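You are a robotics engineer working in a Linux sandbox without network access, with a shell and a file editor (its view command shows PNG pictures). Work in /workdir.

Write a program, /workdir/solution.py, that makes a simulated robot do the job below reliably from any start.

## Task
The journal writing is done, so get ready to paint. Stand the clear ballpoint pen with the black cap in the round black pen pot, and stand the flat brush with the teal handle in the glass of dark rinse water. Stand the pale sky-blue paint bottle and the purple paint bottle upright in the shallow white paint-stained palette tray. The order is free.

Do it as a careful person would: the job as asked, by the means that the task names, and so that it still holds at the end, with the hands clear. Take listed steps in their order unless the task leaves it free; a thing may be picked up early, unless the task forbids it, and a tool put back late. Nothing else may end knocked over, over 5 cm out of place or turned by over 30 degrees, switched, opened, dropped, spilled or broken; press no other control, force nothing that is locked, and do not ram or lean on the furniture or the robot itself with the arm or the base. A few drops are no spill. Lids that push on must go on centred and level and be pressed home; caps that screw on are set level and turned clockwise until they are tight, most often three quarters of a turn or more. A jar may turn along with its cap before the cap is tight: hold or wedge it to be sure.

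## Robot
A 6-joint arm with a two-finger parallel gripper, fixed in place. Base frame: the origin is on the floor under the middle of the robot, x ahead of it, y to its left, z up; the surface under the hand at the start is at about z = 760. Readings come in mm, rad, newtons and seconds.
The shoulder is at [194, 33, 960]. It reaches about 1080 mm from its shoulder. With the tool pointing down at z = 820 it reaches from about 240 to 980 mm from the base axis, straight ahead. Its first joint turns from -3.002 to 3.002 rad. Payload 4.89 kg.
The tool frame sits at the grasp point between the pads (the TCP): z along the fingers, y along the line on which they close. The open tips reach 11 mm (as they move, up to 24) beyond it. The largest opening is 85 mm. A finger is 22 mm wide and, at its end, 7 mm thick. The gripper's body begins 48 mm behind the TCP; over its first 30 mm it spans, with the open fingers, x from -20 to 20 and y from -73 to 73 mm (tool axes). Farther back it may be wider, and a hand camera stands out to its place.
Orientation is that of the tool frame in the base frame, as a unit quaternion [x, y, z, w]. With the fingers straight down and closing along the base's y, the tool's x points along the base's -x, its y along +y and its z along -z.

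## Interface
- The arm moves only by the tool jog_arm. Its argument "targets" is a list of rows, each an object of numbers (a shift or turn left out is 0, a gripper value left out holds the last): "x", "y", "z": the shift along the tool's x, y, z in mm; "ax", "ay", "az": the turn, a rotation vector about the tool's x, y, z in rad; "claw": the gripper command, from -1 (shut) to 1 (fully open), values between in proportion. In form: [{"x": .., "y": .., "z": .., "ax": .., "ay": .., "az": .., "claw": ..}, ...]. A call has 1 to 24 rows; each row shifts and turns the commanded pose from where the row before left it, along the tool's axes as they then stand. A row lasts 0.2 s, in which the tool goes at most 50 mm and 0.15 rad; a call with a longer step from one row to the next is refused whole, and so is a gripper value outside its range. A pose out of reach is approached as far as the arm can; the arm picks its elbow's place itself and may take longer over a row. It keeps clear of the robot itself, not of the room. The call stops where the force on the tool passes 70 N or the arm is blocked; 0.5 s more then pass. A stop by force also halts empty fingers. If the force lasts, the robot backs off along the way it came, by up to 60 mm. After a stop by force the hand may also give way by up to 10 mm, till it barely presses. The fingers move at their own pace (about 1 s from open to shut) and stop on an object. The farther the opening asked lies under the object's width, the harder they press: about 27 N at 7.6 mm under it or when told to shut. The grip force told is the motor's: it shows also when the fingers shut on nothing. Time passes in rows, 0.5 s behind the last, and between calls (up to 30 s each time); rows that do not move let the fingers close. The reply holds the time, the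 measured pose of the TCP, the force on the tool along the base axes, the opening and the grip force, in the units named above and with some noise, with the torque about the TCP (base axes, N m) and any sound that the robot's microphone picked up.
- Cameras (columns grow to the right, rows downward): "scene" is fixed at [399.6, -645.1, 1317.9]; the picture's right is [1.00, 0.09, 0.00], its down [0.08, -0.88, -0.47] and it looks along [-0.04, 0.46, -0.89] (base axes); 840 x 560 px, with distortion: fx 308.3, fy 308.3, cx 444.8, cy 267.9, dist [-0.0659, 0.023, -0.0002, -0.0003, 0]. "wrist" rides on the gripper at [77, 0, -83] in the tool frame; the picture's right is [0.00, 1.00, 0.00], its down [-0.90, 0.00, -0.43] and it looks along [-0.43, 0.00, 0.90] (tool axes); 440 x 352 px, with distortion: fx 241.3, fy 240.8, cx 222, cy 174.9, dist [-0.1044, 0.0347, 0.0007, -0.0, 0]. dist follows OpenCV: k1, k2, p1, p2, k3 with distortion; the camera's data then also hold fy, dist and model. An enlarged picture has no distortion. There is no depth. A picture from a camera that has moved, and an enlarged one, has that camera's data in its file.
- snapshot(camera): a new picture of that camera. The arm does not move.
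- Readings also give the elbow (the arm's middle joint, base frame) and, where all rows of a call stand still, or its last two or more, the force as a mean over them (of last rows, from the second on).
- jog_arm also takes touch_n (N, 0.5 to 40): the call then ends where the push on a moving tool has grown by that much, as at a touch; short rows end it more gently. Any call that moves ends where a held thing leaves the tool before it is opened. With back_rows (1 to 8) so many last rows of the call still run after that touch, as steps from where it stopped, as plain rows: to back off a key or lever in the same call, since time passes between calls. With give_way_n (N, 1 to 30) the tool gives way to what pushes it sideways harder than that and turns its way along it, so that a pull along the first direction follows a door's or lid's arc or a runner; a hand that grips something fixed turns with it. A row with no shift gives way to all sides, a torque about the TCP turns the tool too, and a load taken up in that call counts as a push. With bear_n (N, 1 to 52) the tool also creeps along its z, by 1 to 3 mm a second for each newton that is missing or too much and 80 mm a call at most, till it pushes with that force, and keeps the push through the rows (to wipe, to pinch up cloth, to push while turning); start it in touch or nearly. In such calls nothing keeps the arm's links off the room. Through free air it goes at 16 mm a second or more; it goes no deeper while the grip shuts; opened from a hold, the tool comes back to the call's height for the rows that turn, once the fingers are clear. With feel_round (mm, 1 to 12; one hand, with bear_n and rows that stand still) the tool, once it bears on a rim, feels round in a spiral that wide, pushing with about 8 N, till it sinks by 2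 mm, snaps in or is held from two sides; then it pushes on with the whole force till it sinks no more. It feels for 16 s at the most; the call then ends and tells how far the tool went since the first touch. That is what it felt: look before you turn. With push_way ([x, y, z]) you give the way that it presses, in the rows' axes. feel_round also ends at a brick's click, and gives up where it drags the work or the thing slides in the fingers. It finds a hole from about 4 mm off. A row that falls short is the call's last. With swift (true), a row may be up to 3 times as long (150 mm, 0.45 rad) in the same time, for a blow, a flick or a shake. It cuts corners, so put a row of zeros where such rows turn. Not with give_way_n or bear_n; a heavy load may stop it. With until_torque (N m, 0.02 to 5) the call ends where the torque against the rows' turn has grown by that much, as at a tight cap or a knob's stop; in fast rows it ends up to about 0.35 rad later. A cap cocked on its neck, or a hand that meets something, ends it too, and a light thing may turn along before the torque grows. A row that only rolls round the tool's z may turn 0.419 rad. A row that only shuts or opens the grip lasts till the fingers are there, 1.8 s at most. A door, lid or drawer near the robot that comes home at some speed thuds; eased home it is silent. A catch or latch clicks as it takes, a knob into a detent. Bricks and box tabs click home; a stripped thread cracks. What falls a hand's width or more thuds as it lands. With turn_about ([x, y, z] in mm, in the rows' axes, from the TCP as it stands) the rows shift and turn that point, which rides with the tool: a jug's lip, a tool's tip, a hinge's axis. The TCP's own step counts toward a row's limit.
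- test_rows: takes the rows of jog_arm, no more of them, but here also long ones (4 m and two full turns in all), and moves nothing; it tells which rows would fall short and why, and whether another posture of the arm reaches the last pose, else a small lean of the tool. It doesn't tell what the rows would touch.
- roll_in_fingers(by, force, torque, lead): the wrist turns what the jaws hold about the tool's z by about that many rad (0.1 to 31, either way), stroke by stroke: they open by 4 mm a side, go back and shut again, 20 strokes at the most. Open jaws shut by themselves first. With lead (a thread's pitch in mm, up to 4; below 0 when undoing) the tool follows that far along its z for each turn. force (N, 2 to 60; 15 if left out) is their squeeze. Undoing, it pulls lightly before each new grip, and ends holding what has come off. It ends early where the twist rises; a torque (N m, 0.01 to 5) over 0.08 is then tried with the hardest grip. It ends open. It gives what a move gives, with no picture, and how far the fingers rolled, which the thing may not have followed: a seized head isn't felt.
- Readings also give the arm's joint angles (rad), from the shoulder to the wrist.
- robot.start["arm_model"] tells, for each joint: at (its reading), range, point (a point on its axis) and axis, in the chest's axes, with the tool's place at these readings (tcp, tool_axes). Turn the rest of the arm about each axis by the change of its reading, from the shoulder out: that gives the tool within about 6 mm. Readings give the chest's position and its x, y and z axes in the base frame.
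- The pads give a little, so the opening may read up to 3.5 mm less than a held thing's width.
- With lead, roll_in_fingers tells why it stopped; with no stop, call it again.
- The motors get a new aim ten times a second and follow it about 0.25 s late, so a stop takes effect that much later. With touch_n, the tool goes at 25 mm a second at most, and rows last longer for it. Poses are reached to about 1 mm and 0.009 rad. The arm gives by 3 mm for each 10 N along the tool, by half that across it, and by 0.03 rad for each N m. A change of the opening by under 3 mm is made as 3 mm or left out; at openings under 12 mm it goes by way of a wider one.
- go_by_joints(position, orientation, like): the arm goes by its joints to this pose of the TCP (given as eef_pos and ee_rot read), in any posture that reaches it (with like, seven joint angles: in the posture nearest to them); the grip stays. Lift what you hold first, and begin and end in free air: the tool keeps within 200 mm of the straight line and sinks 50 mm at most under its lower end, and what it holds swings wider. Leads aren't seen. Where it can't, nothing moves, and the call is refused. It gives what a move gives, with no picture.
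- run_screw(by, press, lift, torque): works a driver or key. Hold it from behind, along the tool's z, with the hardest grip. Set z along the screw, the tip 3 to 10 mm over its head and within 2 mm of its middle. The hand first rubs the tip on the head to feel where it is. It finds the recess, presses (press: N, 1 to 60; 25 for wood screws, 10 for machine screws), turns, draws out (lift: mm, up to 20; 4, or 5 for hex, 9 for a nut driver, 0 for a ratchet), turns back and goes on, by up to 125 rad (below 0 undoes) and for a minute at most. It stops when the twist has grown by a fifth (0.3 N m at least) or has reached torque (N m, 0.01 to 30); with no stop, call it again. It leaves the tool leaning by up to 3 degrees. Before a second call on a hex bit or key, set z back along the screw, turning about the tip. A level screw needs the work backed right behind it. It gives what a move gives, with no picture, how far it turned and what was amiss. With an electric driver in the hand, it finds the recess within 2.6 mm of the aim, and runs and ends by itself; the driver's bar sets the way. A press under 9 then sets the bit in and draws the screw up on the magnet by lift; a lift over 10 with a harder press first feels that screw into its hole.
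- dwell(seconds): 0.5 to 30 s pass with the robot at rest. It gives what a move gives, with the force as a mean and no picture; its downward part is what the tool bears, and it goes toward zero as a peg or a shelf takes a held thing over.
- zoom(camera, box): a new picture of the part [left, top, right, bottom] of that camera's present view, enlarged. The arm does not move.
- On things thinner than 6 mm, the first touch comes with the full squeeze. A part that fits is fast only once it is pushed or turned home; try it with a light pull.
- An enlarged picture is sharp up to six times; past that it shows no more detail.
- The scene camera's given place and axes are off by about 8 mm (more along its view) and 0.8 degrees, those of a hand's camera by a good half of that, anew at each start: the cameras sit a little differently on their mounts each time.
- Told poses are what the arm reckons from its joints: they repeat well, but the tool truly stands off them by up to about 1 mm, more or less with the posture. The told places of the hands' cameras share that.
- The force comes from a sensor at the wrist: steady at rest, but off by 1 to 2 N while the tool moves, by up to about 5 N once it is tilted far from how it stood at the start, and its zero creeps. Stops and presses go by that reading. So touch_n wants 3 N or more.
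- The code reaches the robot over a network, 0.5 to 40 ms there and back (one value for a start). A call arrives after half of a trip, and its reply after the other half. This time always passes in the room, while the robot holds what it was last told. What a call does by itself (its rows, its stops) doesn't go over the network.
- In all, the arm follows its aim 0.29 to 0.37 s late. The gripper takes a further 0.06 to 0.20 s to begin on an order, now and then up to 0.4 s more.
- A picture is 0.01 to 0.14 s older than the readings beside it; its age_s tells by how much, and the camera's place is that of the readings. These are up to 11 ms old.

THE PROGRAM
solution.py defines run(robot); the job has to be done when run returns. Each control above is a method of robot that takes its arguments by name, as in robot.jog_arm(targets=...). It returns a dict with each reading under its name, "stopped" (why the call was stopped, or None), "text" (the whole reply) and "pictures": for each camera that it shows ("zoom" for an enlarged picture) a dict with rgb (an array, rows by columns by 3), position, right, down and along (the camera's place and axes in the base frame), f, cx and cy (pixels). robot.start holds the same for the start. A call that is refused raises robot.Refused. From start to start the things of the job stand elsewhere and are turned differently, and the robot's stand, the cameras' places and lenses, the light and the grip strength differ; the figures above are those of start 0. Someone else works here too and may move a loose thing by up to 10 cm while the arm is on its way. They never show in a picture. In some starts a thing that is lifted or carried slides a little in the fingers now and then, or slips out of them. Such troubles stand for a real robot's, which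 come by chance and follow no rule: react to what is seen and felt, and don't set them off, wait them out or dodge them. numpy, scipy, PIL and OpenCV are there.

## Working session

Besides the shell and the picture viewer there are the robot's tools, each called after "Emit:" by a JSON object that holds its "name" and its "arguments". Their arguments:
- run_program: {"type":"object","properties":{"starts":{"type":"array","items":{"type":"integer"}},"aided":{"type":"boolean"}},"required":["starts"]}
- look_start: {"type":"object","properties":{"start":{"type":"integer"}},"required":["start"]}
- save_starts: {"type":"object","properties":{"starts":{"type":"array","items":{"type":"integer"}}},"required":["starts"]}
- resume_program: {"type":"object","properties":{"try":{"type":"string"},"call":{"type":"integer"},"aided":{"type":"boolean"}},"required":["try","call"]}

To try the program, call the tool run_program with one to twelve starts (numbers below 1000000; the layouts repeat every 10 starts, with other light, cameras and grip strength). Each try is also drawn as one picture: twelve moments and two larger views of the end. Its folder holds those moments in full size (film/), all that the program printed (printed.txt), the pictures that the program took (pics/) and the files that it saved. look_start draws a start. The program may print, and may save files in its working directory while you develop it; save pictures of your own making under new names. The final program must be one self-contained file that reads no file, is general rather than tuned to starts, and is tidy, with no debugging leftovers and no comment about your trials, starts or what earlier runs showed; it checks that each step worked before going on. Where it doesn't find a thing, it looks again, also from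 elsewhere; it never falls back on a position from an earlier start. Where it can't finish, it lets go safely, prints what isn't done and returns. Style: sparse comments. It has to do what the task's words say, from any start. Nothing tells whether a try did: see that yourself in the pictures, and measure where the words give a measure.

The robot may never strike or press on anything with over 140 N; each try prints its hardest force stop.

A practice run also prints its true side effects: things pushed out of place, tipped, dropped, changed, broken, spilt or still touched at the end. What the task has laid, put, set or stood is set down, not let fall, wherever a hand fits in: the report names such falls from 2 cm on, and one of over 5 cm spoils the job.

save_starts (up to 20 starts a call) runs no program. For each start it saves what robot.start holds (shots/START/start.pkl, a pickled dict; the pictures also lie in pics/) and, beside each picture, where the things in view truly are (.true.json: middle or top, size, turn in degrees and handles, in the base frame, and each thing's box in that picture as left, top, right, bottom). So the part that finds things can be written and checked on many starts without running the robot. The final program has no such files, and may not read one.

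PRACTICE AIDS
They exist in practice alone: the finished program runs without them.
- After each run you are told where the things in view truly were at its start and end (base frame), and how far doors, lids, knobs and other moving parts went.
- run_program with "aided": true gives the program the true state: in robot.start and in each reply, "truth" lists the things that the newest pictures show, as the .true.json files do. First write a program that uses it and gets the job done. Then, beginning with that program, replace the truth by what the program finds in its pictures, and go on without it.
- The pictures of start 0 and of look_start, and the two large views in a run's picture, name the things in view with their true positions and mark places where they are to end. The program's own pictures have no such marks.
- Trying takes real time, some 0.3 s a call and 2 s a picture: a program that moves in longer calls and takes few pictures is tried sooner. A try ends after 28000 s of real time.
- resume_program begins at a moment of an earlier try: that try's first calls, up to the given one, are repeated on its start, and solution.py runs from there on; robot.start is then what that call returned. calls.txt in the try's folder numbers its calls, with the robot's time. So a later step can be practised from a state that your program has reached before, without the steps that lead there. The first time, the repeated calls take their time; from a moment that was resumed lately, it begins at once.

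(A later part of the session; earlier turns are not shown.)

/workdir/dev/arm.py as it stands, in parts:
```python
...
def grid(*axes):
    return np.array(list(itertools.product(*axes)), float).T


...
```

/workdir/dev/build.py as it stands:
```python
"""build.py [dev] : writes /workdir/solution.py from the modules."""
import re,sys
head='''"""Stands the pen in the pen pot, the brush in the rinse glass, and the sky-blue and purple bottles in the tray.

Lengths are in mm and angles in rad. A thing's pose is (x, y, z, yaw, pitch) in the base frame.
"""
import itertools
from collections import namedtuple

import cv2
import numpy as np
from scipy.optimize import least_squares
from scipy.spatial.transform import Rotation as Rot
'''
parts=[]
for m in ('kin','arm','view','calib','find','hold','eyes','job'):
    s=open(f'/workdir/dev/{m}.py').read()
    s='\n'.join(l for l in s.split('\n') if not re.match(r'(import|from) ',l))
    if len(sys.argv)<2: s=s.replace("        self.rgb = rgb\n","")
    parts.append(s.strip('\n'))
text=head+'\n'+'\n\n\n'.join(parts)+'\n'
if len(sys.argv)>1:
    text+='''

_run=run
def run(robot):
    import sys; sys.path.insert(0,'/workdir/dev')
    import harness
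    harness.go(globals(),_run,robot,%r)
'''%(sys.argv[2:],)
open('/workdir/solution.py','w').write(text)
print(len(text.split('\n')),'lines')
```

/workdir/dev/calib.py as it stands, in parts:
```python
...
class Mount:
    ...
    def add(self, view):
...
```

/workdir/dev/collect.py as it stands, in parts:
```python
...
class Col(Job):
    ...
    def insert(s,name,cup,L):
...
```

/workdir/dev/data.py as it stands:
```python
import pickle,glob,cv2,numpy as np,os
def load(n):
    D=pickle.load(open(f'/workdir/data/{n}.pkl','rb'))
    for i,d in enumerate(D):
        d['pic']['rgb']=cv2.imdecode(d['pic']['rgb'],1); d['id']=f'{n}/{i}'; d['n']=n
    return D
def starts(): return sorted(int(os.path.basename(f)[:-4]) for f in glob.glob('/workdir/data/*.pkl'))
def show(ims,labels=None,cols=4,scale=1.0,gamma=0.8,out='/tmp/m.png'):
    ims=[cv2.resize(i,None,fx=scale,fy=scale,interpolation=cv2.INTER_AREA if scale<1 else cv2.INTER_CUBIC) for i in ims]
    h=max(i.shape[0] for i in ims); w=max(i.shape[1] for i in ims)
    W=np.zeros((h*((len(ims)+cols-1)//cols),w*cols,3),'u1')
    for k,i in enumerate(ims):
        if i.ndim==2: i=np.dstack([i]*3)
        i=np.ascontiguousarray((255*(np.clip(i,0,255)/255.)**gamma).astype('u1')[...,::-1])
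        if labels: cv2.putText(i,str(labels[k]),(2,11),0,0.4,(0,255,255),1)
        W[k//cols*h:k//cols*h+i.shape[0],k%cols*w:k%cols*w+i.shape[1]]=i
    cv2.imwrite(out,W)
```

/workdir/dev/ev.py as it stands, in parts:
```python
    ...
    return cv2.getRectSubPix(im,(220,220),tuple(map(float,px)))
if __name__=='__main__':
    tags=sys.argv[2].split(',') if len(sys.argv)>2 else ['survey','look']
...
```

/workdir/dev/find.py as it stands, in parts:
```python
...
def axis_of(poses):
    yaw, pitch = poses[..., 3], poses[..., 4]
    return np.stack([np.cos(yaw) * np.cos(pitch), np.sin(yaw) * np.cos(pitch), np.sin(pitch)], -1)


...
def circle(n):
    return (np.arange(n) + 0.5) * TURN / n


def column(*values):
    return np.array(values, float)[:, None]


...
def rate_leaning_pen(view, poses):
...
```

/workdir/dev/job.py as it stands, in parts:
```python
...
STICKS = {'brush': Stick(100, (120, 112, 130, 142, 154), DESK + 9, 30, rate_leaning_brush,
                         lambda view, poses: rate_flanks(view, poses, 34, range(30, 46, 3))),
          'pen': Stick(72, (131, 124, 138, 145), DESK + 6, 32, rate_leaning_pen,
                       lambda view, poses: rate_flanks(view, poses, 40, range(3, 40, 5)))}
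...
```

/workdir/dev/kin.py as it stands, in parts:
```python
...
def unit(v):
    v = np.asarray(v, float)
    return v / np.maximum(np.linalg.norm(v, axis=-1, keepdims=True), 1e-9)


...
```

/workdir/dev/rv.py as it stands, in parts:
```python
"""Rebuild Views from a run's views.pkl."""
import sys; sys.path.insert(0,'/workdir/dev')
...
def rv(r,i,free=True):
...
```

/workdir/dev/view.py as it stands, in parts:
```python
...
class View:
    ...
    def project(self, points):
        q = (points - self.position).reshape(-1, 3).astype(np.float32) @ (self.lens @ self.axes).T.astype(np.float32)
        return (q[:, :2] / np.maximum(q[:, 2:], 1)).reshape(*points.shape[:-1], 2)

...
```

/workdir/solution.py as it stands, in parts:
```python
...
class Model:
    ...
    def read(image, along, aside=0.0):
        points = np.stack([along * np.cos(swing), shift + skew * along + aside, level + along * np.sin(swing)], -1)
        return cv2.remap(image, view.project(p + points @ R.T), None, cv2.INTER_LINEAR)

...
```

Emit:
{"name": "run_program", "arguments": {"starts": [246,305,306,307,308,309], "aided": true}}

```text
start 246: the program ran to its end; ended at 477 s after 344 calls; force stops 0; side effects: none; picture: runs/032_start246/film.png
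truly, at the start (base frame, mm): ballpoint pen middle [674.0, -261.0, 768.0], turned -130.0 degrees; pen pot middle [439.0, -506.0, 809.0], turned 111.0 degrees; flat brush middle [559.0, -395.0, 765.0], turned 92.0 degrees; rinse glass middle [540.0, -70.0, 800.0], turned 61.0 degrees; paint bottle middle [873.0, 253.0, 807.0], turned 82.0 degrees; palette tray top [382.0, -22.0, 764.0], turned -86.0 degrees; paint bottle middle [899.0, 230.0, 807.0], turned -28.0 degrees; pen cap middle [631.0, -315.0, 769.0], turned -130.0 degrees
truly, at the end (base frame, mm): ballpoint pen middle [433.0, -504.0, 822.0], turned 161.0 degrees; pen pot middle [439.0, -506.0, 809.0], turned 111.0 degrees; flat brush middle [552.0, -101.0, 844.0], turned 113.0 degrees; rinse glass middle [540.0, -70.0, 800.0], turned 61.0 degrees; paint bottle middle [379.0, 23.0, 808.0], turned -179.0 degrees; palette tray top [382.0, -22.0, 764.0], turned -86.0 degrees; paint bottle middle [386.0, -60.0, 808.0], turned -77.0 degrees; pen cap middle [393.0, -499.0, 878.0], turned 161.0 degrees; kraft art board middle [632.0, -555.0, 761.0], turned 3.0 degrees; wooden stamp middle [655.0, -720.0, 773.0], turned -93.0 degrees; paint towel middle [750.0, -379.0, 774.0], its own corners [[695.0, -281.0, 766.0], [690.0, -290.0, 772.0], [677.0, -292.0, 776.0], [702.0, -282.0, 783.0]], 27% lying open; wooden stamp middle [730.0, -720.0, 773.0], turned -86.0 degrees; wooden stamp middle [705.0, -790.0, 773.0], turned -84.0 degrees
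truly, parts that move: journal front pages turns from 0 (shut) to 183 (open) degrees: 180.8 at the start, 180.8 to 180.8 on the way, 180.8 at the end; blue paint flip lid turns from 0 (shut) to 150 (open) degrees: -0 at the start, -0 to 0.1 on the way, -0 at the end; purple paint flip lid turns from 0 (shut) to 150 (open) degrees: -0 at the start, -0 to 0.2 on the way, 0 at the end; pink paint flip lid turns from 0 (shut) to 150 (open) degrees: -0 at the start, -0 to -0 on the way, -0 at the end; pink clip jaw turns from 0 (shut) to 34 (open) degrees: 11.9 at the start, 11.9 to 11.9 on the way, 11.9 at the end; written journal page turns from 0 (shut) to 181 (open) degrees: -0 at the start, -0 to -0 on the way, -0 at the end; stamp case lid turns from 0 (shut) to 175 (open) degrees: -0 at the start, -0 to -0 on the way, -0 at the end; heat tool switch slides from 0 (shut) to 12 (open) mm: 0 at the start, 0 to 0 on the way, 0 at the end
the blue slipped out of the fingers; looking for it
the pen slipped out of the fingers; looking for it
Done: the pen, the brush and both bottles are in their places.

start 305: the program ran to its end; ended at 448 s after 319 calls; force stops 0; side effects: none; picture: runs/032_start305/film.png
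truly, at the start (base frame, mm): ballpoint pen middle [674.0, -211.0, 768.0], turned -130.0 degrees; pen pot middle [368.0, -457.0, 809.0], turned 174.0 degrees; flat brush middle [391.0, -219.0, 765.0], turned -127.0 degrees; rinse glass middle [490.0, 86.0, 800.0], turned -87.0 degrees; paint bottle middle [873.0, 303.0, 807.0], turned 82.0 degrees; palette tray top [434.0, 318.0, 764.0], turned -82.0 degrees; paint bottle middle [899.0, 280.0, 807.0], turned -28.0 degrees; palette tray middle [434.0, 318.0, 769.0], turned -82.0 degrees
truly, at the end (base frame, mm): ballpoint pen middle [362.0, -455.0, 822.0], turned 165.0 degrees; pen pot middle [368.0, -457.0, 809.0], turned 174.0 degrees; flat brush middle [493.0, 117.0, 844.0], turned -97.0 degrees; rinse glass middle [490.0, 86.0, 800.0], turned -87.0 degrees; paint bottle middle [428.0, 354.0, 808.0], turned 104.0 degrees; paint bottle middle [438.0, 281.0, 808.0], turned 75.0 degrees; pen cap middle [322.0, -453.0, 878.0], turned 165.0 degrees; kraft art board middle [632.0, -505.0, 761.0], turned 3.0 degrees; wooden stamp middle [655.0, -670.0, 773.0], turned -93.0 degrees
truly, parts that move: journal front pages turns from 0 (shut) to 183 (open) degrees: 180.8 at the start, 180.8 to 180.8 on the way, 180.8 at the end; written journal page turns from 0 (shut) to 181 (open) degrees: -0 at the start, -0 to -0 on the way, -0 at the end; blue paint flip lid turns from 0 (shut) to 150 (open) degrees: -0 at the start, -0 to 0.1 on the way, -0 at the end; pink paint flip lid turns from 0 (shut) to 150 (open) degrees: -0 at the start, -0 to -0 on the way, -0 at the end; purple paint flip lid turns from 0 (shut) to 150 (open) degrees: -0 at the start, -0 to 0.2 on the way, 0 at the end; pink clip jaw turns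 from 0 (shut) to 34 (open) degrees: 11.9 at the start, 11.9 to 11.9 on the way, 11.9 at the end; stamp case lid turns from 0 (shut) to 175 (open) degrees: -0 at the start, -0 to -0 on the way, -0 at the end; heat tool switch slides from 0 (shut) to 12 (open) mm: 0 at the start, 0 to 0 on the way, 0 at the end
the blue slipped out of the fingers; looking for it
the pen slipped out of the fingers; looking for it
Done: the pen, the brush and both bottles are in their places.

start 306: the program ran to its end; ended at 391 s after 277 calls; force stops 0; side effects: none; picture: runs/032_start306/film.png
truly, at the start (base frame, mm): ballpoint pen middle [674.0, -261.0, 768.0], turned -130.0 degrees; pen pot middle [439.0, -506.0, 809.0], turned 111.0 degrees; flat brush middle [559.0, -395.0, 765.0], turned 92.0 degrees; rinse glass middle [540.0, -70.0, 800.0], turned 61.0 degrees; paint bottle middle [873.0, 253.0, 807.0], turned 82.0 degrees; palette tray top [382.0, -22.0, 764.0], turned -86.0 degrees; paint bottle middle [899.0, 230.0, 807.0], turned -28.0 degrees; journal front pages middle [747.0, -21.0, 771.0], turned to 180.8 degrees (shut 0.0, open 183.0); written journal page middle [812.0, -139.0, 775.0], turned to -0.0 degrees (shut 0.0, open 181.0); art journal middle [815.0, -139.0, 769.0], turned -61.0 degrees; palette tray middle [382.0, -22.0, 769.0], turned -86.0 degrees; pink clip jaw middle [821.0, 74.0, 783.0], turned to 11.9 degrees (shut 0.0, open 34.0); pen cap middle [631.0, -315.0, 769.0], turned -130.0 degrees; pink clip middle [823.0, 75.0, 771.0], turned -136.0 degrees
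truly, at the end (base frame, mm): ballpoint pen middle [433.0, -505.0, 823.0], turned -152.0 degrees; pen pot middle [439.0, -506.0, 809.0], turned 111.0 degrees; flat brush middle [552.0, -100.0, 844.0], turned 113.0 degrees; rinse glass middle [540.0, -70.0, 800.0], turned 61.0 degrees; paint bottle middle [386.0, -60.0, 808.0], turned -10.0 degrees; palette tray top [382.0, -22.0, 764.0], turned -86.0 degrees; paint bottle middle [381.0, 16.0, 808.0], turned -86.0 degrees; pen cap middle [394.0, -509.0, 879.0], turned -152.0 degrees; kraft art board middle [632.0, -555.0, 761.0], turned 3.0 degrees; wooden stamp middle [655.0, -720.0, 773.0], turned -93.0 degrees; paint towel middle [750.0, -379.0, 774.0], its own corners [[695.0, -281.0, 766.0], [690.0, -290.0, 772.0], [677.0, -292.0, 776.0], [702.0, -282.0, 783.0]], 27% lying open; wooden stamp middle [730.0, -720.0, 773.0], turned -86.0 degrees; wooden stamp middle [705.0, -790.0, 773.0], turned -84.0 degrees
truly, parts that move: journal front pages turns from 0 (shut) to 183 (open) degrees: 180.8 at the start, 180.8 to 180.8 on the way, 180.8 at the end; written journal page turns from 0 (shut) to 181 (open) degrees: -0 at the start, -0 to -0 on the way, -0 at the end; pink clip jaw turns from 0 (shut) to 34 (open) degrees: 11.9 at the start, 11.9 to 11.9 on the way, 11.9 at the end; blue paint flip lid turns from 0 (shut) to 150 (open) degrees: -0 at the start, -0 to 0.7 on the way, -0 at the end; purple paint flip lid turns from 0 (shut) to 150 (open) degrees: -0 at the start, -0 to 0.4 on the way, -0 at the end; pink paint flip lid turns from 0 (shut) to 150 (open) degrees: -0 at the start, -0 to -0 on the way, -0 at the end; stamp case lid turns from 0 (shut) to 175 (open) degrees: -0 at the start, -0 to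 -0 on the way, -0 at the end; heat tool switch slides from 0 (shut) to 12 (open) mm: 0 at the start, 0 to 0 on the way, 0 at the end
the pen slipped out of the fingers; looking for it
Done: the pen, the brush and both bottles are in their places.

start 307: the program ran to its end; ended at 509 s after 371 calls; force stops 0; side effects: none; picture: runs/032_start307/film.png
truly, at the start (base frame, mm): ballpoint pen middle [624.0, -261.0, 768.0], turned -130.0 degrees; pen pot middle [384.0, -568.0, 809.0], turned -1.0 degrees; flat brush middle [298.0, -370.0, 765.0], turned -75.0 degrees; rinse glass middle [348.0, -79.0, 800.0], turned 60.0 degrees; paint bottle middle [823.0, 253.0, 807.0], turned 82.0 degrees; palette tray top [386.0, 229.0, 764.0], turned -82.0 degrees; paint bottle middle [848.0, 230.0, 807.0], turned -28.0 degrees; palette tray middle [386.0, 229.0, 769.0], turned -82.0 degrees; pebble picture offcut middle [550.0, 315.0, 764.0], its own corners [[532.0, 327.0, 764.0], [529.0, 311.0, 764.0], [568.0, 303.0, 763.0], [571.0, 319.0, 764.0]], 100% lying open; journal front pages middle [698.0, -20.0, 771.0], turned to 180.8 degrees (shut 0.0, open 183.0)
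truly, at the end (base frame, mm): ballpoint pen middle [379.0, -566.0, 822.0], turned 167.0 degrees; pen pot middle [384.0, -568.0, 809.0], turned -1.0 degrees; flat brush middle [329.0, -105.0, 844.0], turned 51.0 degrees; rinse glass middle [348.0, -79.0, 800.0], turned 60.0 degrees; paint bottle middle [381.0, 265.0, 808.0], turned 124.0 degrees; palette tray top [386.0, 229.0, 764.0], turned -82.0 degrees; paint bottle middle [391.0, 191.0, 808.0], turned 159.0 degrees; pen cap middle [338.0, -565.0, 878.0], turned 167.0 degrees; kraft art board middle [582.0, -555.0, 761.0], turned 3.0 degrees; wooden stamp middle [605.0, -720.0, 773.0], turned -93.0 degrees; wooden stamp middle [680.0, -720.0, 773.0], turned -86.0 degrees; wooden stamp middle [655.0, -790.0, 773.0], turned -84.0 degrees; paint towel middle [700.0, -379.0, 774.0], its own corners [[646.0, -281.0, 766.0], [640.0, -290.0, 772.0], [627.0, -292.0, 776.0], [652.0, -282.0, 783.0]], 27% lying open
truly, parts that move: journal front pages turns from 0 (shut) to 183 (open) degrees: 180.8 at the start, 180.8 to 180.8 on the way, 180.8 at the end; written journal page turns from 0 (shut) to 181 (open) degrees: -0 at the start, -0 to -0 on the way, -0 at the end; pink clip jaw turns from 0 (shut) to 34 (open) degrees: 11.9 at the start, 11.9 to 11.9 on the way, 11.9 at the end; blue paint flip lid turns from 0 (shut) to 150 (open) degrees: -0 at the start, -0 to 0.2 on the way, -0 at the end; purple paint flip lid turns from 0 (shut) to 150 (open) degrees: -0 at the start, -0 to 0.2 on the way, 0 at the end; pink paint flip lid turns from 0 (shut) to 150 (open) degrees: -0 at the start, -0 to -0 on the way, -0 at the end; stamp case lid turns from 0 (shut) to 175 (open) degrees: -0 at the start, -0 to -0 on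 the way, -0 at the end; heat tool switch slides from 0 (shut) to 12 (open) mm: 0 at the start, 0 to 0 on the way, 0 at the end
the blue slipped out of the fingers; looking for it
the purple slipped out of the fingers; looking for it
the pen slipped out of the fingers; looking for it
Done: the pen, the brush and both bottles are in their places.

start 308: the program ran to its end; ended at 542 s after 370 calls; force stops 0; side effects: none; picture: runs/032_start308/film.png
truly, at the start (base frame, mm): ballpoint pen middle [674.0, -311.0, 768.0], turned -130.0 degrees; pen pot middle [367.0, -571.0, 809.0], turned 104.0 degrees; flat brush middle [386.0, -468.0, 765.0], turned 168.0 degrees; rinse glass middle [487.0, -127.0, 800.0], turned 18.0 degrees; paint bottle middle [873.0, 203.0, 807.0], turned 82.0 degrees; palette tray top [439.0, 81.0, 764.0], turned -58.0 degrees; paint bottle middle [898.0, 180.0, 807.0], turned -28.0 degrees
truly, at the end (base frame, mm): ballpoint pen middle [364.0, -642.0, 823.0], turned -161.0 degrees; pen pot middle [370.0, -645.0, 809.0], turned 104.0 degrees; flat brush middle [502.0, -95.0, 849.0], turned -114.0 degrees; rinse glass middle [487.0, -127.0, 800.0], turned 18.0 degrees; paint bottle middle [418.0, 109.0, 808.0], turned -19.0 degrees; palette tray top [436.0, 79.0, 764.0], turned -59.0 degrees; paint bottle middle [456.0, 44.0, 808.0], turned -178.0 degrees; pen cap middle [324.0, -638.0, 879.0], turned -161.0 degrees; kraft art board middle [632.0, -605.0, 761.0], turned 3.0 degrees; wooden stamp middle [655.0, -770.0, 773.0], turned -93.0 degrees; wooden stamp middle [730.0, -770.0, 773.0], turned -86.0 degrees
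truly, parts that move: journal front pages turns from 0 (shut) to 183 (open) degrees: 180.8 at the start, 180.8 to 180.8 on the way, 180.8 at the end; pink clip jaw turns from 0 (shut) to 34 (open) degrees: 11.9 at the start, 11.9 to 11.9 on the way, 11.9 at the end; blue paint flip lid turns from 0 (shut) to 150 (open) degrees: -0 at the start, -0 to 0.7 on the way, -0 at the end; purple paint flip lid turns from 0 (shut) to 150 (open) degrees: -0 at the start, -0 to -0 on the way, -0 at the end; pink paint flip lid turns from 0 (shut) to 150 (open) degrees: -0 at the start, -0 to -0 on the way, -0 at the end; written journal page turns from 0 (shut) to 181 (open) degrees: -0 at the start, -0 to -0 on the way, -0 at the end; blank journal page turns from 0 (shut) to 181 (open) degrees: -0 at the start, -0 to -0 on the way, -0 at the end; stamp case lid turns from 0 (shut) to 175 (open) degrees: -0 at the start, -0 to -0 on the way, -0 at the end
the blue slipped out of the fingers; looking for it
the brush slipped out of the fingers; looking for it
the pen slipped out of the fingers; looking for it
Done: the pen, the brush and both bottles are in their places.

start 309: the program ran to its end; ended at 455 s after 332 calls; force stops 0; side effects: none; picture: runs/032_start309/film.png
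truly, at the start (base frame, mm): ballpoint pen middle [624.0, -261.0, 768.0], turned -130.0 degrees; pen pot middle [418.0, -598.0, 809.0], turned -79.0 degrees; flat brush middle [474.0, -198.0, 765.0], turned 78.0 degrees; rinse glass middle [456.0, -27.0, 800.0], turned 55.0 degrees; paint bottle middle [823.0, 253.0, 807.0], turned 82.0 degrees; palette tray top [361.0, 246.0, 764.0], turned -22.0 degrees; paint bottle middle [849.0, 230.0, 807.0], turned -28.0 degrees; pebble picture offcut middle [550.0, 315.0, 764.0], its own corners [[532.0, 327.0, 764.0], [529.0, 311.0, 764.0], [568.0, 303.0, 763.0], [571.0, 319.0, 764.0]], 100% lying open; palette tray middle [361.0, 246.0, 769.0], turned -22.0 degrees; night picture middle [605.0, 359.0, 764.0], its own corners [[585.0, 393.0, 764.0], [575.0, 334.0, 764.0], [624.0, 325.0, 764.0], [635.0, 384.0, 764.0]], 100% lying open; cream paper sheet middle [592.0, 362.0, 763.0], its own corners [[521.0, 427.0, 763.0], [514.0, 307.0, 763.0], [663.0, 298.0, 763.0], [671.0, 418.0, 763.0]], 100% lying open; tree picture middle [647.0, 342.0, 765.0], its own corners [[672.0, 411.0, 764.0], [573.0, 335.0, 764.0], [622.0, 272.0, 763.0], [721.0, 348.0, 766.0]], 100% lying open; blue paint flip lid middle [823.0, 253.0, 859.0], turned to -0.0 degrees (shut 0.0, open 150.0); paint bottle cap middle [823.0, 253.0, 848.0], turned 82.0 degrees; purple paint flip lid middle [849.0, 230.0, 859.0], turned to -0.0 degrees (shut 0.0, open 150.0); lake picture middle [698.0, 346.0, 765.0], its own corners [[705.0, 403.0, 764.0], [642.0, 332.0, 764.0], [690.0, 289.0, 764.0], [754.0, 359.0, 764.0]], 100% lying open
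truly, at the end (base frame, mm): ballpoint pen middle [417.0, -604.0, 822.0], turned -95.0 degrees; pen pot middle [418.0, -598.0, 809.0], turned -79.0 degrees; flat brush middle [470.0, 2.0, 845.0], turned -112.0 degrees; rinse glass middle [456.0, -27.0, 800.0], turned 55.0 degrees; paint bottle middle [396.0, 236.0, 808.0], turned 47.0 degrees; palette tray top [361.0, 246.0, 764.0], turned -22.0 degrees; pen cap middle [407.0, -643.0, 878.0], turned -95.0 degrees; kraft art board middle [582.0, -555.0, 761.0], turned 3.0 degrees; wooden stamp middle [605.0, -720.0, 773.0], turned -93.0 degrees; wooden stamp middle [680.0, -720.0, 773.0], turned -86.0 degrees; wooden stamp middle [655.0, -790.0, 773.0], turned -84.0 degrees; paint towel middle [700.0, -379.0, 774.0], its own corners [[645.0, -281.0, 766.0], [640.0, -290.0, 772.0], [627.0, -292.0, 776.0], [652.0, -282.0, 783.0]], 27% lying open; wooden stamp middle [730.0, -790.0, 773.0], turned -98.0 degrees
truly, parts that move: blue paint flip lid turns from 0 (shut) to 150 (open) degrees: -0 at the start, -0 to 0.2 on the way, -0 at the end; purple paint flip lid turns from 0 (shut) to 150 (open) degrees: -0 at the start, -0 to 0.4 on the way, 0 at the end; journal front pages turns from 0 (shut) to 183 (open) degrees: 180.8 at the start, 180.8 to 180.8 on the way, 180.8 at the end; written journal page turns from 0 (shut) to 181 (open) degrees: -0 at the start, -0 to -0 on the way, -0 at the end; pink clip jaw turns from 0 (shut) to 34 (open) degrees: 11.9 at the start, 11.9 to 11.9 on the way, 11.9 at the end; pink paint flip lid turns from 0 (shut) to 150 (open) degrees: -0 at the start, -0 to -0 on the way, -0 at the end; stamp case lid turns from 0 (shut) to 175 (open) degrees: -0 at the start, -0 to -0 on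 the way, -0 at the end; heat tool switch slides from 0 (shut) to 12 (open) mm: 0 at the start, 0 to 0 on the way, 0 at the end
the purple slipped out of the fingers; looking for it
the pen slipped out of the fingers; looking for it
the pen has shifted in the fingers
Done: the pen, the brush and both bottles are in their places.
```

```bash
cd /workdir/runs/032_start308; grep -v "^      #" log.txt | awk '/pick \(brush/{f=1} f' | cut -c1-170 | grep -v "^      t=.*g=[0-9.]* F=\[[^]]*\]  *$" | head -90
```

```text
>> pick (brush)
   examine (brush [384.1, -469.2, 766.0, 168.0, 0.0]) -> (0.88 [385.2, -466.8, 766.0, 166.8, 0.0] _)
   locate (brush) -> ([385.2, -466.8, 766.0, 166.8, 0.0] _)
   follow_up brush (0.78 [383.3, -466.5, 766.0, 166.7, 0.0]) ok
   follow_up brush (0.77 [382.8, -466.5, 766.0, 166.6, 0.0]) ok
      t=307.5 p=[423.9, -475.8, 782.8] a=[-10.0, -0.0] w=30.1 g=0.0 F=[0.6, 0.0, 0.4] stopped in row 14: TOUCH 
   pick (brush) -> None
FORCED DROP brush [ 424. -476.  925.]
  !! examine (glass [486.0, -127.9, 840.0, 0.0, 90.0]) Dropped('the brush slipped out of the fingers')
  !! locate (glass) Dropped('the brush slipped out of the fingers')
>> is_home (brush)
   examine (glass [486.0, -127.9, 840.0, 0.0, 90.0]) -> (1.00 [486.1, -128.2, 840.0, 0.0, 90.0] _)
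   locate (glass) -> ([486.1, -128.2, 840.0, 0.0, 90.0] _)
   leaning 0.06 with last 0.01
   is_home (brush) -> False
>> pick (brush)
   examine (brush [423.8, -475.6, 760.0, 0.0, 0.0]) -> (1.00 [377.3, -485.1, 766.0, 178.3, 0.0] _)
   locate (brush) -> ([377.3, -485.1, 766.0, 178.3, 0.0] _)
   follow_up brush (1.00 [379.9, -485.9, 766.0, 178.5, 0.0]) ok
   follow_up brush (0.93 [380.9, -485.5, 766.0, 178.6, 0.0]) ok
      t=336.0 p=[400.4, -486.2, 782.9] a=[-1.0, 0.0] w=30.1 g=0.0 F=[0.7, 0.0, -0.2] stopped in row 15: TOUCH 
   pick (brush) -> None
   examine (glass [486.1, -128.2, 840.0, 0.0, 90.0]) -> (0.99 [486.2, -128.8, 840.0, 0.0, 90.0] _)
   locate (glass) -> ([486.2, -128.8, 840.0, 0.0, 90.0] _)
>> stand_stick (brush [486.2, -128.8, 840.0, 0.0, 90.0] False)
   hold brush 121 [119.   0.  26.] 2
   rate_again (glass _) -> 1.00
      t=361.1 p=[496.9, -106.5, 880.4] a=[65.0, 59.0] w=9.4 g=38.4 F=[-0.4, 2.0, 3.3] stopped in row 19: TOUCH 
   stand_stick (brush [486.2, -128.8, 840.0, 0.0, 90.0] False) -> True
>> is_home (brush)
   examine (glass [486.2, -128.8, 840.0, 0.0, 90.0]) -> (0.87 [486.4, -128.1, 840.0, 0.0, 90.0] _)
   locate (glass) -> ([486.4, -128.1, 840.0, 0.0, 90.0] _)
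   leaning 1.0 with last 0.02
   leaning 1.0 with last 1.0
   is_home (brush) -> True
>> is_home (pen)
   examine (pot [367.9, -644.6, 857.0, 0.0, 90.0]) -> (1.00 [368.7, -645.5, 857.0, 0.0, 90.0] _)
   locate (pot) -> ([368.7, -645.5, 857.0, 0.0, 90.0] _)
   leaning 0.06 with last 
   is_home (pen) -> False
>> pick (pen)
   examine (pen [671.9, -312.8, 768.0, 48.5, 0.0]) -> (0.99 [672.8, -312.9, 768.0, 49.6, 0.0] _)
   locate (pen) -> ([672.8, -312.9, 768.0, 49.6, 0.0] _)
   follow_up pen (0.95 [673.0, -311.1, 768.0, 49.6, 0.0]) ok
   follow_up pen (0.96 [672.3, -312.0, 768.0, 50.4, 0.0]) ok
      t=423.9 p=[635.0, -356.3, 786.0] a=[-130.0, 0.0] w=30.1 g=0.1 F=[0.6, 0.3, -0.1] stopped in row 14: TOUCH 
   pick (pen) -> None
   examine (pot [368.7, -645.5, 857.0, 0.0, 90.0]) -> (0.81 [368.6, -644.4, 857.0, 0.0, 90.0] _)
   locate (pot) -> ([368.6, -644.4, 857.0, 0.0, 90.0] _)
>> stand_stick (pen [368.6, -644.4, 857.0, 0.0, 90.0] False)
FORCED DROP pen [ 384. -534. 1095.]
  !! stand_stick (pen [368.6, -644.4, 857.0, 0.0, 90.0] False) Dropped('the pen slipped out of the fingers')
>> is_home (pen)
   examine (pot [368.6, -644.4, 857.0, 0.0, 90.0]) -> (1.00 [368.1, -645.5, 857.0, 0.0, 90.0] _)
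   locate (pot) -> ([368.1, -645.5, 857.0, 0.0, 90.0] _)
   leaning 0.14 with last 0.05
   is_home (pen) -> False
>> pick (pen)
   examine (pen [384.4, -534.4, 760.0, 0.0, 0.0]) -> (1.00 [460.2, -586.4, 768.0, 327.6, 0.0] _)
   locate (pen) -> ([460.2, -586.4, 768.0, 327.6, 0.0] _)
   follow_up pen (1.00 [460.2, -585.6, 768.0, 327.8, 0.0]) ok
   follow_up pen (1.00 [461.4, -586.2, 768.0, 327.8, 0.0]) ok
      t=460.9 p=[395.5, -544.4, 784.1] a=[144.0, -10.0] w=30.1 g=0.1 F=[1.5, 0.5, 0.2] stopped in row 15: TOUCH 
   pick (pen) -> None
   examine (pot [370.0, -644.0, 857.0, 0.0, 90.0]) -> (0.79 [368.8, -644.0, 857.0, 0.0, 90.0] _)
   locate (pot) -> ([368.8, -644.0, 857.0, 0.0, 90.0] _)
>> stand_stick (pen [368.8, -644.0, 857.0, 0.0, 90.0] False)
   hold pen 145 [143.   0.  46.] 11
   rate_again (pot _) -> 0.97
      t=484.3 p=[338.5, -641.5, 899.8] a=[175.0, 49.0] w=12.9 g=39.3 F=[-0.6, -2.6, 1.3] stopped in row 20: TOUCH 
   stand_stick (pen [368.8, -644.0, 857.0, 0.0, 90.0] False) -> True
>> is_home (pen)
   examine (pot [368.8, -644.0, 857.0, 0.0, 90.0]) -> (0.96 [368.4, -645.9, 857.0, 0.0, 90.0] _)
   locate (pot) -> ([368.4, -645.9, 857.0, 0.0, 90.0] _)
   leaning 1.0 with last 0.07
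   leaning 0.67 with last 0.64
   is_home (pen) -> True
>> is_home (blue)
   examine (tray [435.2, 77.9, 777.0, 301.0, 0.0]) -> (1.00 [435.7, 78.1, 777.0, 300.9, 0.0] _)
   locate (tray) -> ([435.7, 78.1, 777.0, 300.9, 0.0] _)
   examine (blue [418.4, 108.7, 851.5, 0.0, 90.0]) -> (1.00 [417.5, 108.4, 851.5, 0.0, 90.0] _)
   locate (blue) -> ([417.5, 108.4, 851.5, 0.0, 90.0] _)
   is_home (blue) -> True
>> is_home (purple)
   examine (tray [435.7, 78.1, 777.0, 300.9, 0.0]) -> (1.00 [435.7, 78.2, 777.0, 300.9, 0.0] _)
   locate (tray) -> ([435.7, 78.2, 777.0, 300.9, 0.0] _)
   examine (purple [456.3, 42.5, 851.5, 0.0, 90.0]) -> (1.00 [454.8, 43.0, 851.5, 0.0, 90.0] _)
   locate (purple) -> ([454.8, 43.0, 851.5, 0.0, 90.0] _)
   is_home (purple) -> True
>> is_home (brush)
```

View /workdir/runs/032_start308/film.png

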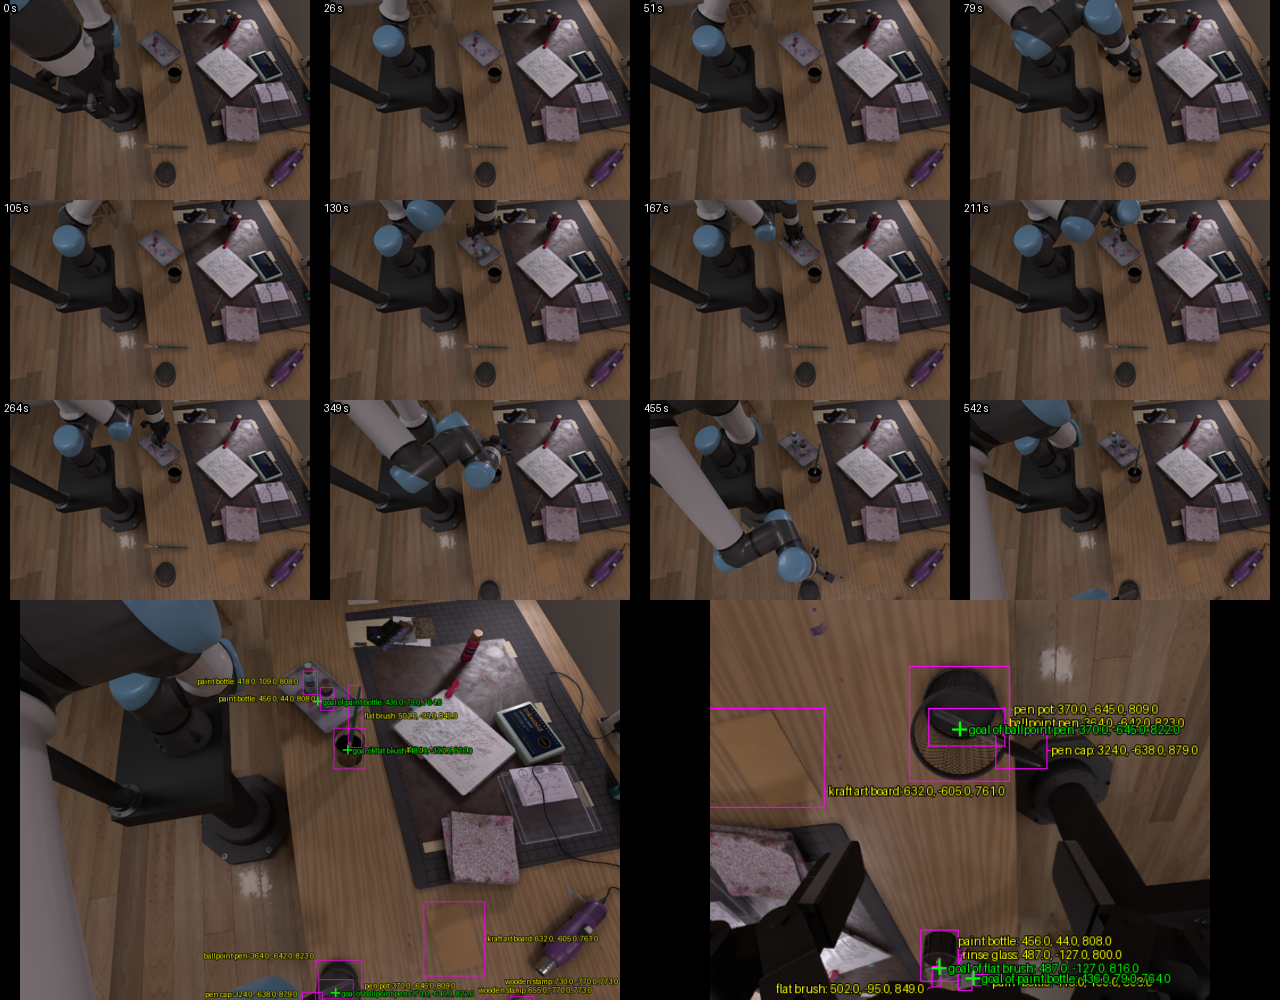

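```bash
cd /workdir/dev; cat kin.py calib.py; python build.py; python -m pyflakes ../solution.py 2>&1 | head; awk 'length>130' ../solution.py | wc -l; python - <<'E'
import ast,re
src=open('/workdir/solution.py').read(); t=ast.parse(src)
names=set()
for n in ast.walk(t):
    if isinstance(n,(ast.FunctionDef,ast.ClassDef)): names.add(n.name)
    if isinstance(n,ast.Name) and isinstance(n.ctx,ast.Store): names.add(n.id)
    if isinstance(n,ast.Attribute) and isinstance(n.ctx,ast.Store): names.add(n.attr)
print([n for n in names if len(re.findall(r'\b'+n+r'\b',src))<2])
E
```

```text
import numpy as np
from scipy.spatial.transform import Rotation as Rot

UP = np.array([0.0, 0.0, 1.0])


def unit(v):
    v = np.asarray(v, float)
    return v / np.maximum(np.linalg.norm(v, axis=-1, keepdims=True), 1e-9)


def wrap(a):
    return (a + np.pi) % (2 * np.pi) - np.pi


def heading(a):
    return np.array([np.cos(a), np.sin(a), 0.0])


def tool_axes(yaw, tilt=0.0, roll=0.0):
    """Fingers down, hand camera opposite to yaw; a positive tilt swings the fingers toward yaw."""
    angles = np.stack(np.broadcast_arrays(yaw, np.pi - np.asarray(tilt), roll), -1)
    return Rot.from_euler('ZYX', angles).as_matrix()


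class Chain:
    """Closed-form inverse kinematics, elbow up."""

    def __init__(self, start):
        model = start['arm_model']
        used = [i for i, axis in enumerate(model['axis']) if np.any(axis)]
        pts = np.array(model['point'])[used]
        n = np.array(model['axis'])[used[1]]
        flat = lambda v: np.linalg.norm(v - (v @ n) * n)
        self.base = pts[0] + start['chest position']
        self.limits = np.array(model['range'])[used]
        self.upper, self.fore = flat(pts[2] - pts[1]), flat(pts[3] - pts[2])
        self.offset = (pts[4] - pts[0]) @ n
        self.link = abs((pts[5] - pts[4]) @ np.array(model['axis'])[used[4]])
        self.hand = (np.array(model['tcp']) - pts[4]) @ np.array(model['axis'])[used[5]]

    def solve(self, p, R):
        """Joint angles, the least room to a limit (rad), and points of the wrist, for arrays of poses."""
        tx, tz = R[..., 0], R[..., 2]
        dot = lambda a, b: np.sum(a * b, -1)
        c = p - self.hand * tz - self.base
        rho = np.maximum(np.hypot(c[..., 0], c[..., 1]), 1.0)
        q1 = np.arctan2(c[..., 1], c[..., 0]) - np.arcsin(np.minimum(self.offset / rho, 1))
        out = np.stack([np.cos(q1), np.sin(q1), 0 * q1], -1)
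        n = np.cross(UP, out)
        q5 = np.arccos(np.clip(dot(tz, n), -1, 1))
        pitch = np.arctan2(-dot(tz, out), -tz[..., 2])
        w = out * np.cos(pitch)[..., None] - UP * np.sin(pitch)[..., None]
        knee = c - self.link * w
        r, h = dot(knee, out), knee[..., 2]
        bend = (r * r + h * h - self.upper ** 2 - self.fore ** 2) / (2 * self.upper * self.fore)
        q3 = np.arccos(np.clip(bend, -1, 1))
        q2 = np.arctan2(r, h) - np.arctan2(self.fore * np.sin(q3), self.upper + self.fore * np.cos(q3))
        q6 = np.arctan2(dot(tx, np.cross(w, tz)), -dot(tx, w))
        q = np.stack([q1, q2, q3, q2 + q3 - pitch, q5, q6], -1)
        room = np.minimum(q - self.limits[:, 0], self.limits[:, 1] - q).min(-1)
        room = np.minimum.reduce([room, q3 - 0.25, np.sin(q5) - 0.3, (r - 130) / 300, (rho - self.offset - 70) / 300])
        return q, room, np.stack([c, knee, knee - self.offset * n], -2) + self.base
from view import *
from scipy.optimize import least_squares


def ray_pass(origin_a, a, origin_b, b):
    """For pairs of rays: the angle by which they miss each other, and the point where they come nearest."""
    gap, normal = origin_b - origin_a, np.cross(a, b)
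    size = np.maximum(np.sum(normal ** 2, -1), 1e-6)
    s, t = (np.sum(np.cross(gap, v) * normal, -1) / size for v in (b, a))
    return np.sum(gap * unit(normal), -1) / np.maximum(np.hypot(s, t), 1), origin_a + s[:, None] * a


class Mount:
    """Works out how the hand camera truly sits from features that two pictures share."""
    SPREAD = np.array([4, 4, 4, 0.006, 0.006, 0.006])

    def __init__(self):
        self.correction = np.zeros(6)
        self.marks, self.pairs, self.points = [], [], []

    def add(self, view):
        grey = cv2.normalize(view.whole[..., 0], None, 0, 255, cv2.NORM_MINMAX, cv2.CV_8U)
        mask = cv2.erode(view.free.astype(np.uint8), np.ones((13, 13)))
        keys, looks = cv2.SIFT_create(700, contrastThreshold=0.02).detectAndCompute(grey, mask)
        if len(keys) < 10:
            return
        rays = view.rays(np.array([key.pt for key in keys]) - 0.25)
        axes, at = view.told
        for (old_axes, old_at), old_rays, old_looks in self.marks:
            matches = cv2.BFMatcher().knnMatch(looks, old_looks, k=2)
            found = [(m.queryIdx, m.trainIdx) for m, n in matches if m.distance < 0.8 * n.distance]
            i, j = np.array(found, int).reshape(-1, 2).T
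            a, b = rays[i] @ axes, old_rays[j] @ old_axes
            miss, point = ray_pass(at, a, old_at, b)
            good = (np.abs(miss) < 0.06) & (np.abs(point[:, 2] - DESK - 30) < 90) & (np.sum(a * b, 1) < 0.99)
            if good.sum() >= 5:
                picks = np.flatnonzero(good)[::1 + good.sum() // 40]
                self.pairs += [[(*axes, at, rays[i[k]]), (*old_axes, old_at, old_rays[j[k]])] for k in picks]
                self.points += list(point[picks])
        self.marks.append((view.told, rays, looks))

    def solve(self):
        if len(self.pairs) < 30:
            return
        sides = np.array(self.pairs).transpose(1, 0, 2, 3)

        def errors(scaled):
            shift, turn = np.split(scaled * self.SPREAD, 2)
            lines = [v for s in sides for v in (
                s[:, 3] + shift @ s[:, :3], np.einsum('ni,nij->nj', Rot.from_rotvec(-turn).apply(s[:, 4]), s[:, :3]))]
            return np.r_[0.5 * scaled, ray_pass(*lines)[0] / 0.003]

        self.correction = least_squares(errors, self.correction / self.SPREAD, loss='soft_l1').x * self.SPREAD
1249 lines
python3.13: No module named pyflakes
2
['__call__']
```

```bash
cd /workdir/runs; python - <<'E'
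import glob,re,numpy as np
for name in ('pen','brush'):
    T=[];F=[]
    for f in sorted(glob.glob('0*/log.txt')):
        s=open(f).read()
        for m in re.finditer(r'>> is_home \(%s\)\n(.*?)   is_home \(%s\) -> (\w+)'%(name,name),s,re.S):
            if '>> ' in m.group(1): continue
            L=re.findall(r'leaning ([\d.]+) with last ?([\d.]*)',m.group(1))
            if not L: continue
            (T if m.group(2)=='True' else F).append((float(L[-1][1] or 0) if len(L)>1 else 0,float(L[0][0]),len(L),f[:12]))
    print(name,len(T),len(F)); print(' true lowest',sorted(T)[:10]); print(' true first-view lowest',sorted(T,key=lambda t:t[1])[:6]); print(' false highest',sorted(F)[::-1][:6],sorted(F,key=lambda t:-t[1])[:4])
for key,pat in (('pot flank',r'rate_again \(pot _\) -> ([\d.]+)'),('glass flank',r'rate_again \(glass _\) -> ([\d.]+)'),('tray',r'rate_again \(tray _\) -> ([\d.]+)')):
    v=[(float(x),f[:12]) for f in sorted(glob.glob('0*/log.txt')) for x in re.findall(pat,open(f).read())]
    print(key,len(v),sorted(v)[:8])
for n in ('pen','brush','blue','purple'):
    v=[(float(x),f[:12]) for f in sorted(glob.glob('0[23]*/log.txt')) for x in re.findall(r'follow_up %s \(([\d.]+)'%n,open(f).read())]
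    print('follow',n,len(v),sorted(v)[:8])
E
```

```text
pen 65 53
 true lowest [(0.41, 1.0, 3, '032_start305'), (0.44, 1.0, 3, '025_start245'), (0.47, 1.0, 2, '021_start225'), (0.48, 1.0, 2, '021_start225'), (0.52, 1.0, 2, '020_start214'), (0.53, 1.0, 2, '031_start304'), (0.55, 1.0, 2, '025_start245'), (0.6, 0.99, 2, '020_start211'), (0.6, 1.0, 2, '025_start241'), (0.61, 0.97, 2, '020_start211')]
 true first-view lowest [(0.72, 0.8, 2, '032_start246'), (0.63, 0.84, 2, '032_start246'), (0.65, 0.96, 2, '031_start302'), (0.95, 0.96, 2, '031_start302'), (0.61, 0.97, 2, '020_start211'), (0.8, 0.97, 2, '022_start230')]
 false highest [(0, 0.19, 1, '020_start210'), (0, 0.18, 1, '021_start223'), (0, 0.16, 1, '022_start233'), (0, 0.15, 1, '021_start220'), (0, 0.14, 1, '032_start308'), (0, 0.13, 1, '021_start221')] [(0, 0.19, 1, '020_start210'), (0, 0.18, 1, '021_start223'), (0, 0.16, 1, '022_start233'), (0, 0.15, 1, '021_start220')]
brush 68 38
 true lowest [(0.8, 0.97, 2, '022_start236'), (0.86, 0.97, 2, '031_start304'), (0.88, 0.97, 2, '031_start302'), (0.9, 1.0, 2, '020_start214'), (0.92, 0.98, 2, '031_start302'), (0.92, 1.0, 2, '020_start203'), (0.92, 1.0, 2, '022_start233'), (0.92, 1.0, 2, '022_start233'), (0.92, 1.0, 2, '022_start233'), (0.92, 1.0, 2, '022_start236')]
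 true first-view lowest [(0.95, 0.95, 2, '031_start304'), (0.8, 0.97, 2, '022_start236'), (0.88, 0.97, 2, '031_start302'), (0.86, 0.97, 2, '031_start304'), (0.97, 0.98, 2, '031_start233'), (0.92, 0.98, 2, '031_start302')]
 false highest [(0, 0.22, 1, '022_start236'), (0, 0.2, 1, '021_start226'), (0, 0.19, 1, '032_start309'), (0, 0.19, 1, '020_start211'), (0, 0.19, 1, '020_start210'), (0, 0.16, 1, '031_start302')] [(0, 0.22, 1, '022_start236'), (0, 0.2, 1, '021_start226'), (0, 0.19, 1, '020_start210'), (0, 0.19, 1, '020_start211')]
pot flank 21 [(0.97, '032_start308'), (0.98, '032_start309'), (0.99, '021_start220'), (0.99, '025_start245'), (0.99, '032_start305'), (0.99, '032_start307'), (1.0, '020_start203'), (1.0, '020_start210')]
glass flank 22 [(0.99, '025_start242'), (1.0, '020_start203'), (1.0, '020_start210'), (1.0, '020_start211'), (1.0, '020_start214'), (1.0, '021_start220'), (1.0, '021_start221'), (1.0, '021_start222')]
tray 65 [(0.61, '032_start246'), (0.61, '032_start246'), (0.62, '025_start247'), (0.64, '032_start308'), (0.66, '021_start223'), (0.66, '025_start246'), (0.67, '022_start230'), (0.69, '021_start222')]
follow pen 72 [(0.68, '025_start246'), (0.74, '025_start246'), (0.81, '022_start230'), (0.89, '020_start211'), (0.89, '021_start220'), (0.93, '021_start220'), (0.93, '022_start230'), (0.94, '031_start233')]
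follow brush 84 [(0.0, '021_start220'), (0.0, '025_start247'), (0.0, '031_start304'), (0.0, '032_start309'), (0.76, '025_start248'), (0.76, '025_start248'), (0.77, '020_start211'), (0.77, '032_start308')]
follow blue 120 [(0.51, '022_start239'), (0.52, '022_start239'), (0.66, '022_start239'), (0.67, '022_start239'), (0.68, '032_start246'), (0.71, '022_start239'), (0.71, '032_start246'), (0.72, '022_start239')]
follow purple 122 [(0.5, '025_start248'), (0.54, '025_start248'), (0.68, '032_start307'), (0.69, '030_start233'), (0.69, '031_start233'), (0.7, '025_start247'), (0.71, '032_start309'), (0.72, '025_start241')]
```

```bash
cd /workdir/dev; cat rv.py pv2.py; cat > lean_ev.py <<'E'
"""Pairs of views from the leaning checks."""
import sys,glob,re,os; sys.path.insert(0,'/workdir/dev')
from rv import *
from job import STICKS
from data import show
def cases(name):
    out=[]
    for f in sorted(glob.glob('/workdir/runs/0*/log.txt')):
        r=os.path.basename(os.path.dirname(f)); s=open(f).read()
        if not os.path.exists(f.replace('log.txt','views.pkl')): continue
        for m in re.finditer(r'>> is_home \(%s\)\n(.*?)   is_home \(%s\) -> (\w+)'%(name,name),s,re.S):
            b=m.group(1)
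            if '>> ' in b: continue
            cup=re.findall(r'locate \(\w+\) -> \(\[([^\]]*)\]',b); ids=[]; last=None
            for l in b.split('\n'):
                k=re.match(r'\s+#(\d+)',l)
                if k: last=int(k.group(1))
                if 'leaning' in l: ids.append(last)
            if cup and ids: out.append((r,np.array(eval(cup[0])[:3]),ids,m.group(2)=='True'))
    return out
def hyps(name,cup):
    stick=STICKS[name]
    x, y, side = grid(range(-40, 41, 4), range(-40, 41, 4), circle(90))
    rim = np.c_[np.cos(side), np.sin(side), 0 * side]
    tip = np.c_[x, y, np.full(len(x), stick.floor - cup[2])]
    fits = (np.hypot(x, y) < stick.rest + 8) & (np.sum(tip * rim, 1) < -20)
    u = unit(tip - stick.rest * rim)[fits]
    return np.c_[cup[:3] + tip[fits] - stick.tip * u, np.arctan2(u[:, 1], u[:, 0]), np.arcsin(u[:, 2])]
def one(c):
    r,cup,ids,ok=c; P=hyps('pen',cup); S=np.array([rate_leaning_pen(rv(r,i),P) for i in ids[:2]]); a=S.min(0)
    return a.max(),P[a.argmax()],S.max(1)
if __name__=='__main__':
    import multiprocessing as mp
    C=cases('pen')
    with mp.Pool(2) as Pl: R=Pl.map(one,C,6)
    T=sorted([(x[0],k) for k,x in enumerate(R) if C[k][3] and len(C[k][2])>1]); F=sorted([x[0] for k,x in enumerate(R) if not C[k][3]])
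    print('true',np.percentile([t[0] for t in T],[0,5,10,25,50]).round(2),'first',np.percentile([R[k][2][0] for _,k in T],[0,5,50]).round(2),'empty',np.percentile(F,[50,90,100]).round(2))
    ims=[];L=[]
    for s,k in T[:12]:
        r,cup,ids,ok=C[k]
        for i in ids[:2]:
            v=rv(r,i); im=v.rgb.copy(); p=R[k][1]
            for q in v.project(p[:3]+column(-100,80)*axis_of(p)): cv2.circle(im,tuple(q.round().astype(int).tolist()),1,(0,255,0),-1)
            ims.append(cv2.getRectSubPix(im,(200,200),tuple(map(float,v.project(p[None,:3])[0])))); L.append(f'{r[-3:]}/{i} {s:.2f}')
    show(ims,L,8,1,0.75)
E
export OMP_NUM_THREADS=1 OPENBLAS_NUM_THREADS=1; time python lean_ev.py
```

```text
"""Rebuild Views from a run's views.pkl."""
import sys; sys.path.insert(0,'/workdir/dev')
import pickle,cv2,numpy as np,functools
from eyes import *
@functools.lru_cache(4)
def run(r): return pickle.load(open(f'/workdir/runs/{r}/views.pkl','rb'))
def rv(r,i,free=True):
    d=run(r)[i]; v=View.__new__(View); v.rgb=rgb=cv2.imdecode(d['rgb'],1)
    r_, g, b = np.log(cv2.GaussianBlur(rgb.astype(np.float32), (0, 0), 0.7) + 8).transpose(2, 0, 1)
    v.whole = np.dstack([(r_ + g + b) / 3, r_ - g, g - b]); v.lens,v.axes,v.position=d['lens'],d['axes'],d['position']
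    v.free=np.unpackbits(d['free'])[:rgb.shape[0]*rgb.shape[1]].reshape(rgb.shape[:2]).astype(bool)
    v.colours=np.where(v.free[...,None],v.whole,np.float32('nan')) if free else v.whole
    if 'pose' in d: v.pose=d['pose']
    v.extra=d
    return v
import sys,pickle,cv2,numpy as np
ims=[]
for a in sys.argv[1:]:
    r,ids=a.split(':'); d=pickle.load(open(f'/workdir/runs/{r}/views.pkl','rb'))
    for i in map(int,ids.split(',')):
        im=cv2.imdecode(d[i]['rgb'],1)[...,::-1][:,166:326]
        im=np.ascontiguousarray((255*(im/255.)**0.7).astype(np.uint8))
        cv2.putText(im,f'{r[-3:]}#{i}',(5,390),0,0.5,(0,255,255),1); ims.append(im)
n=10
while len(ims)%n: ims.append(0*ims[0])
cv2.imwrite('/tmp/m.png',np.vstack([np.hstack(ims[i:i+n]) for i in range(0,len(ims),n)]))
true [0.38 0.48 0.57 0.71 0.86] first [0.8  0.96 1.  ] empty [0.05 0.13 0.18]
real	0m10.561s
user	0m14.211s
sys	0m1.548s
```

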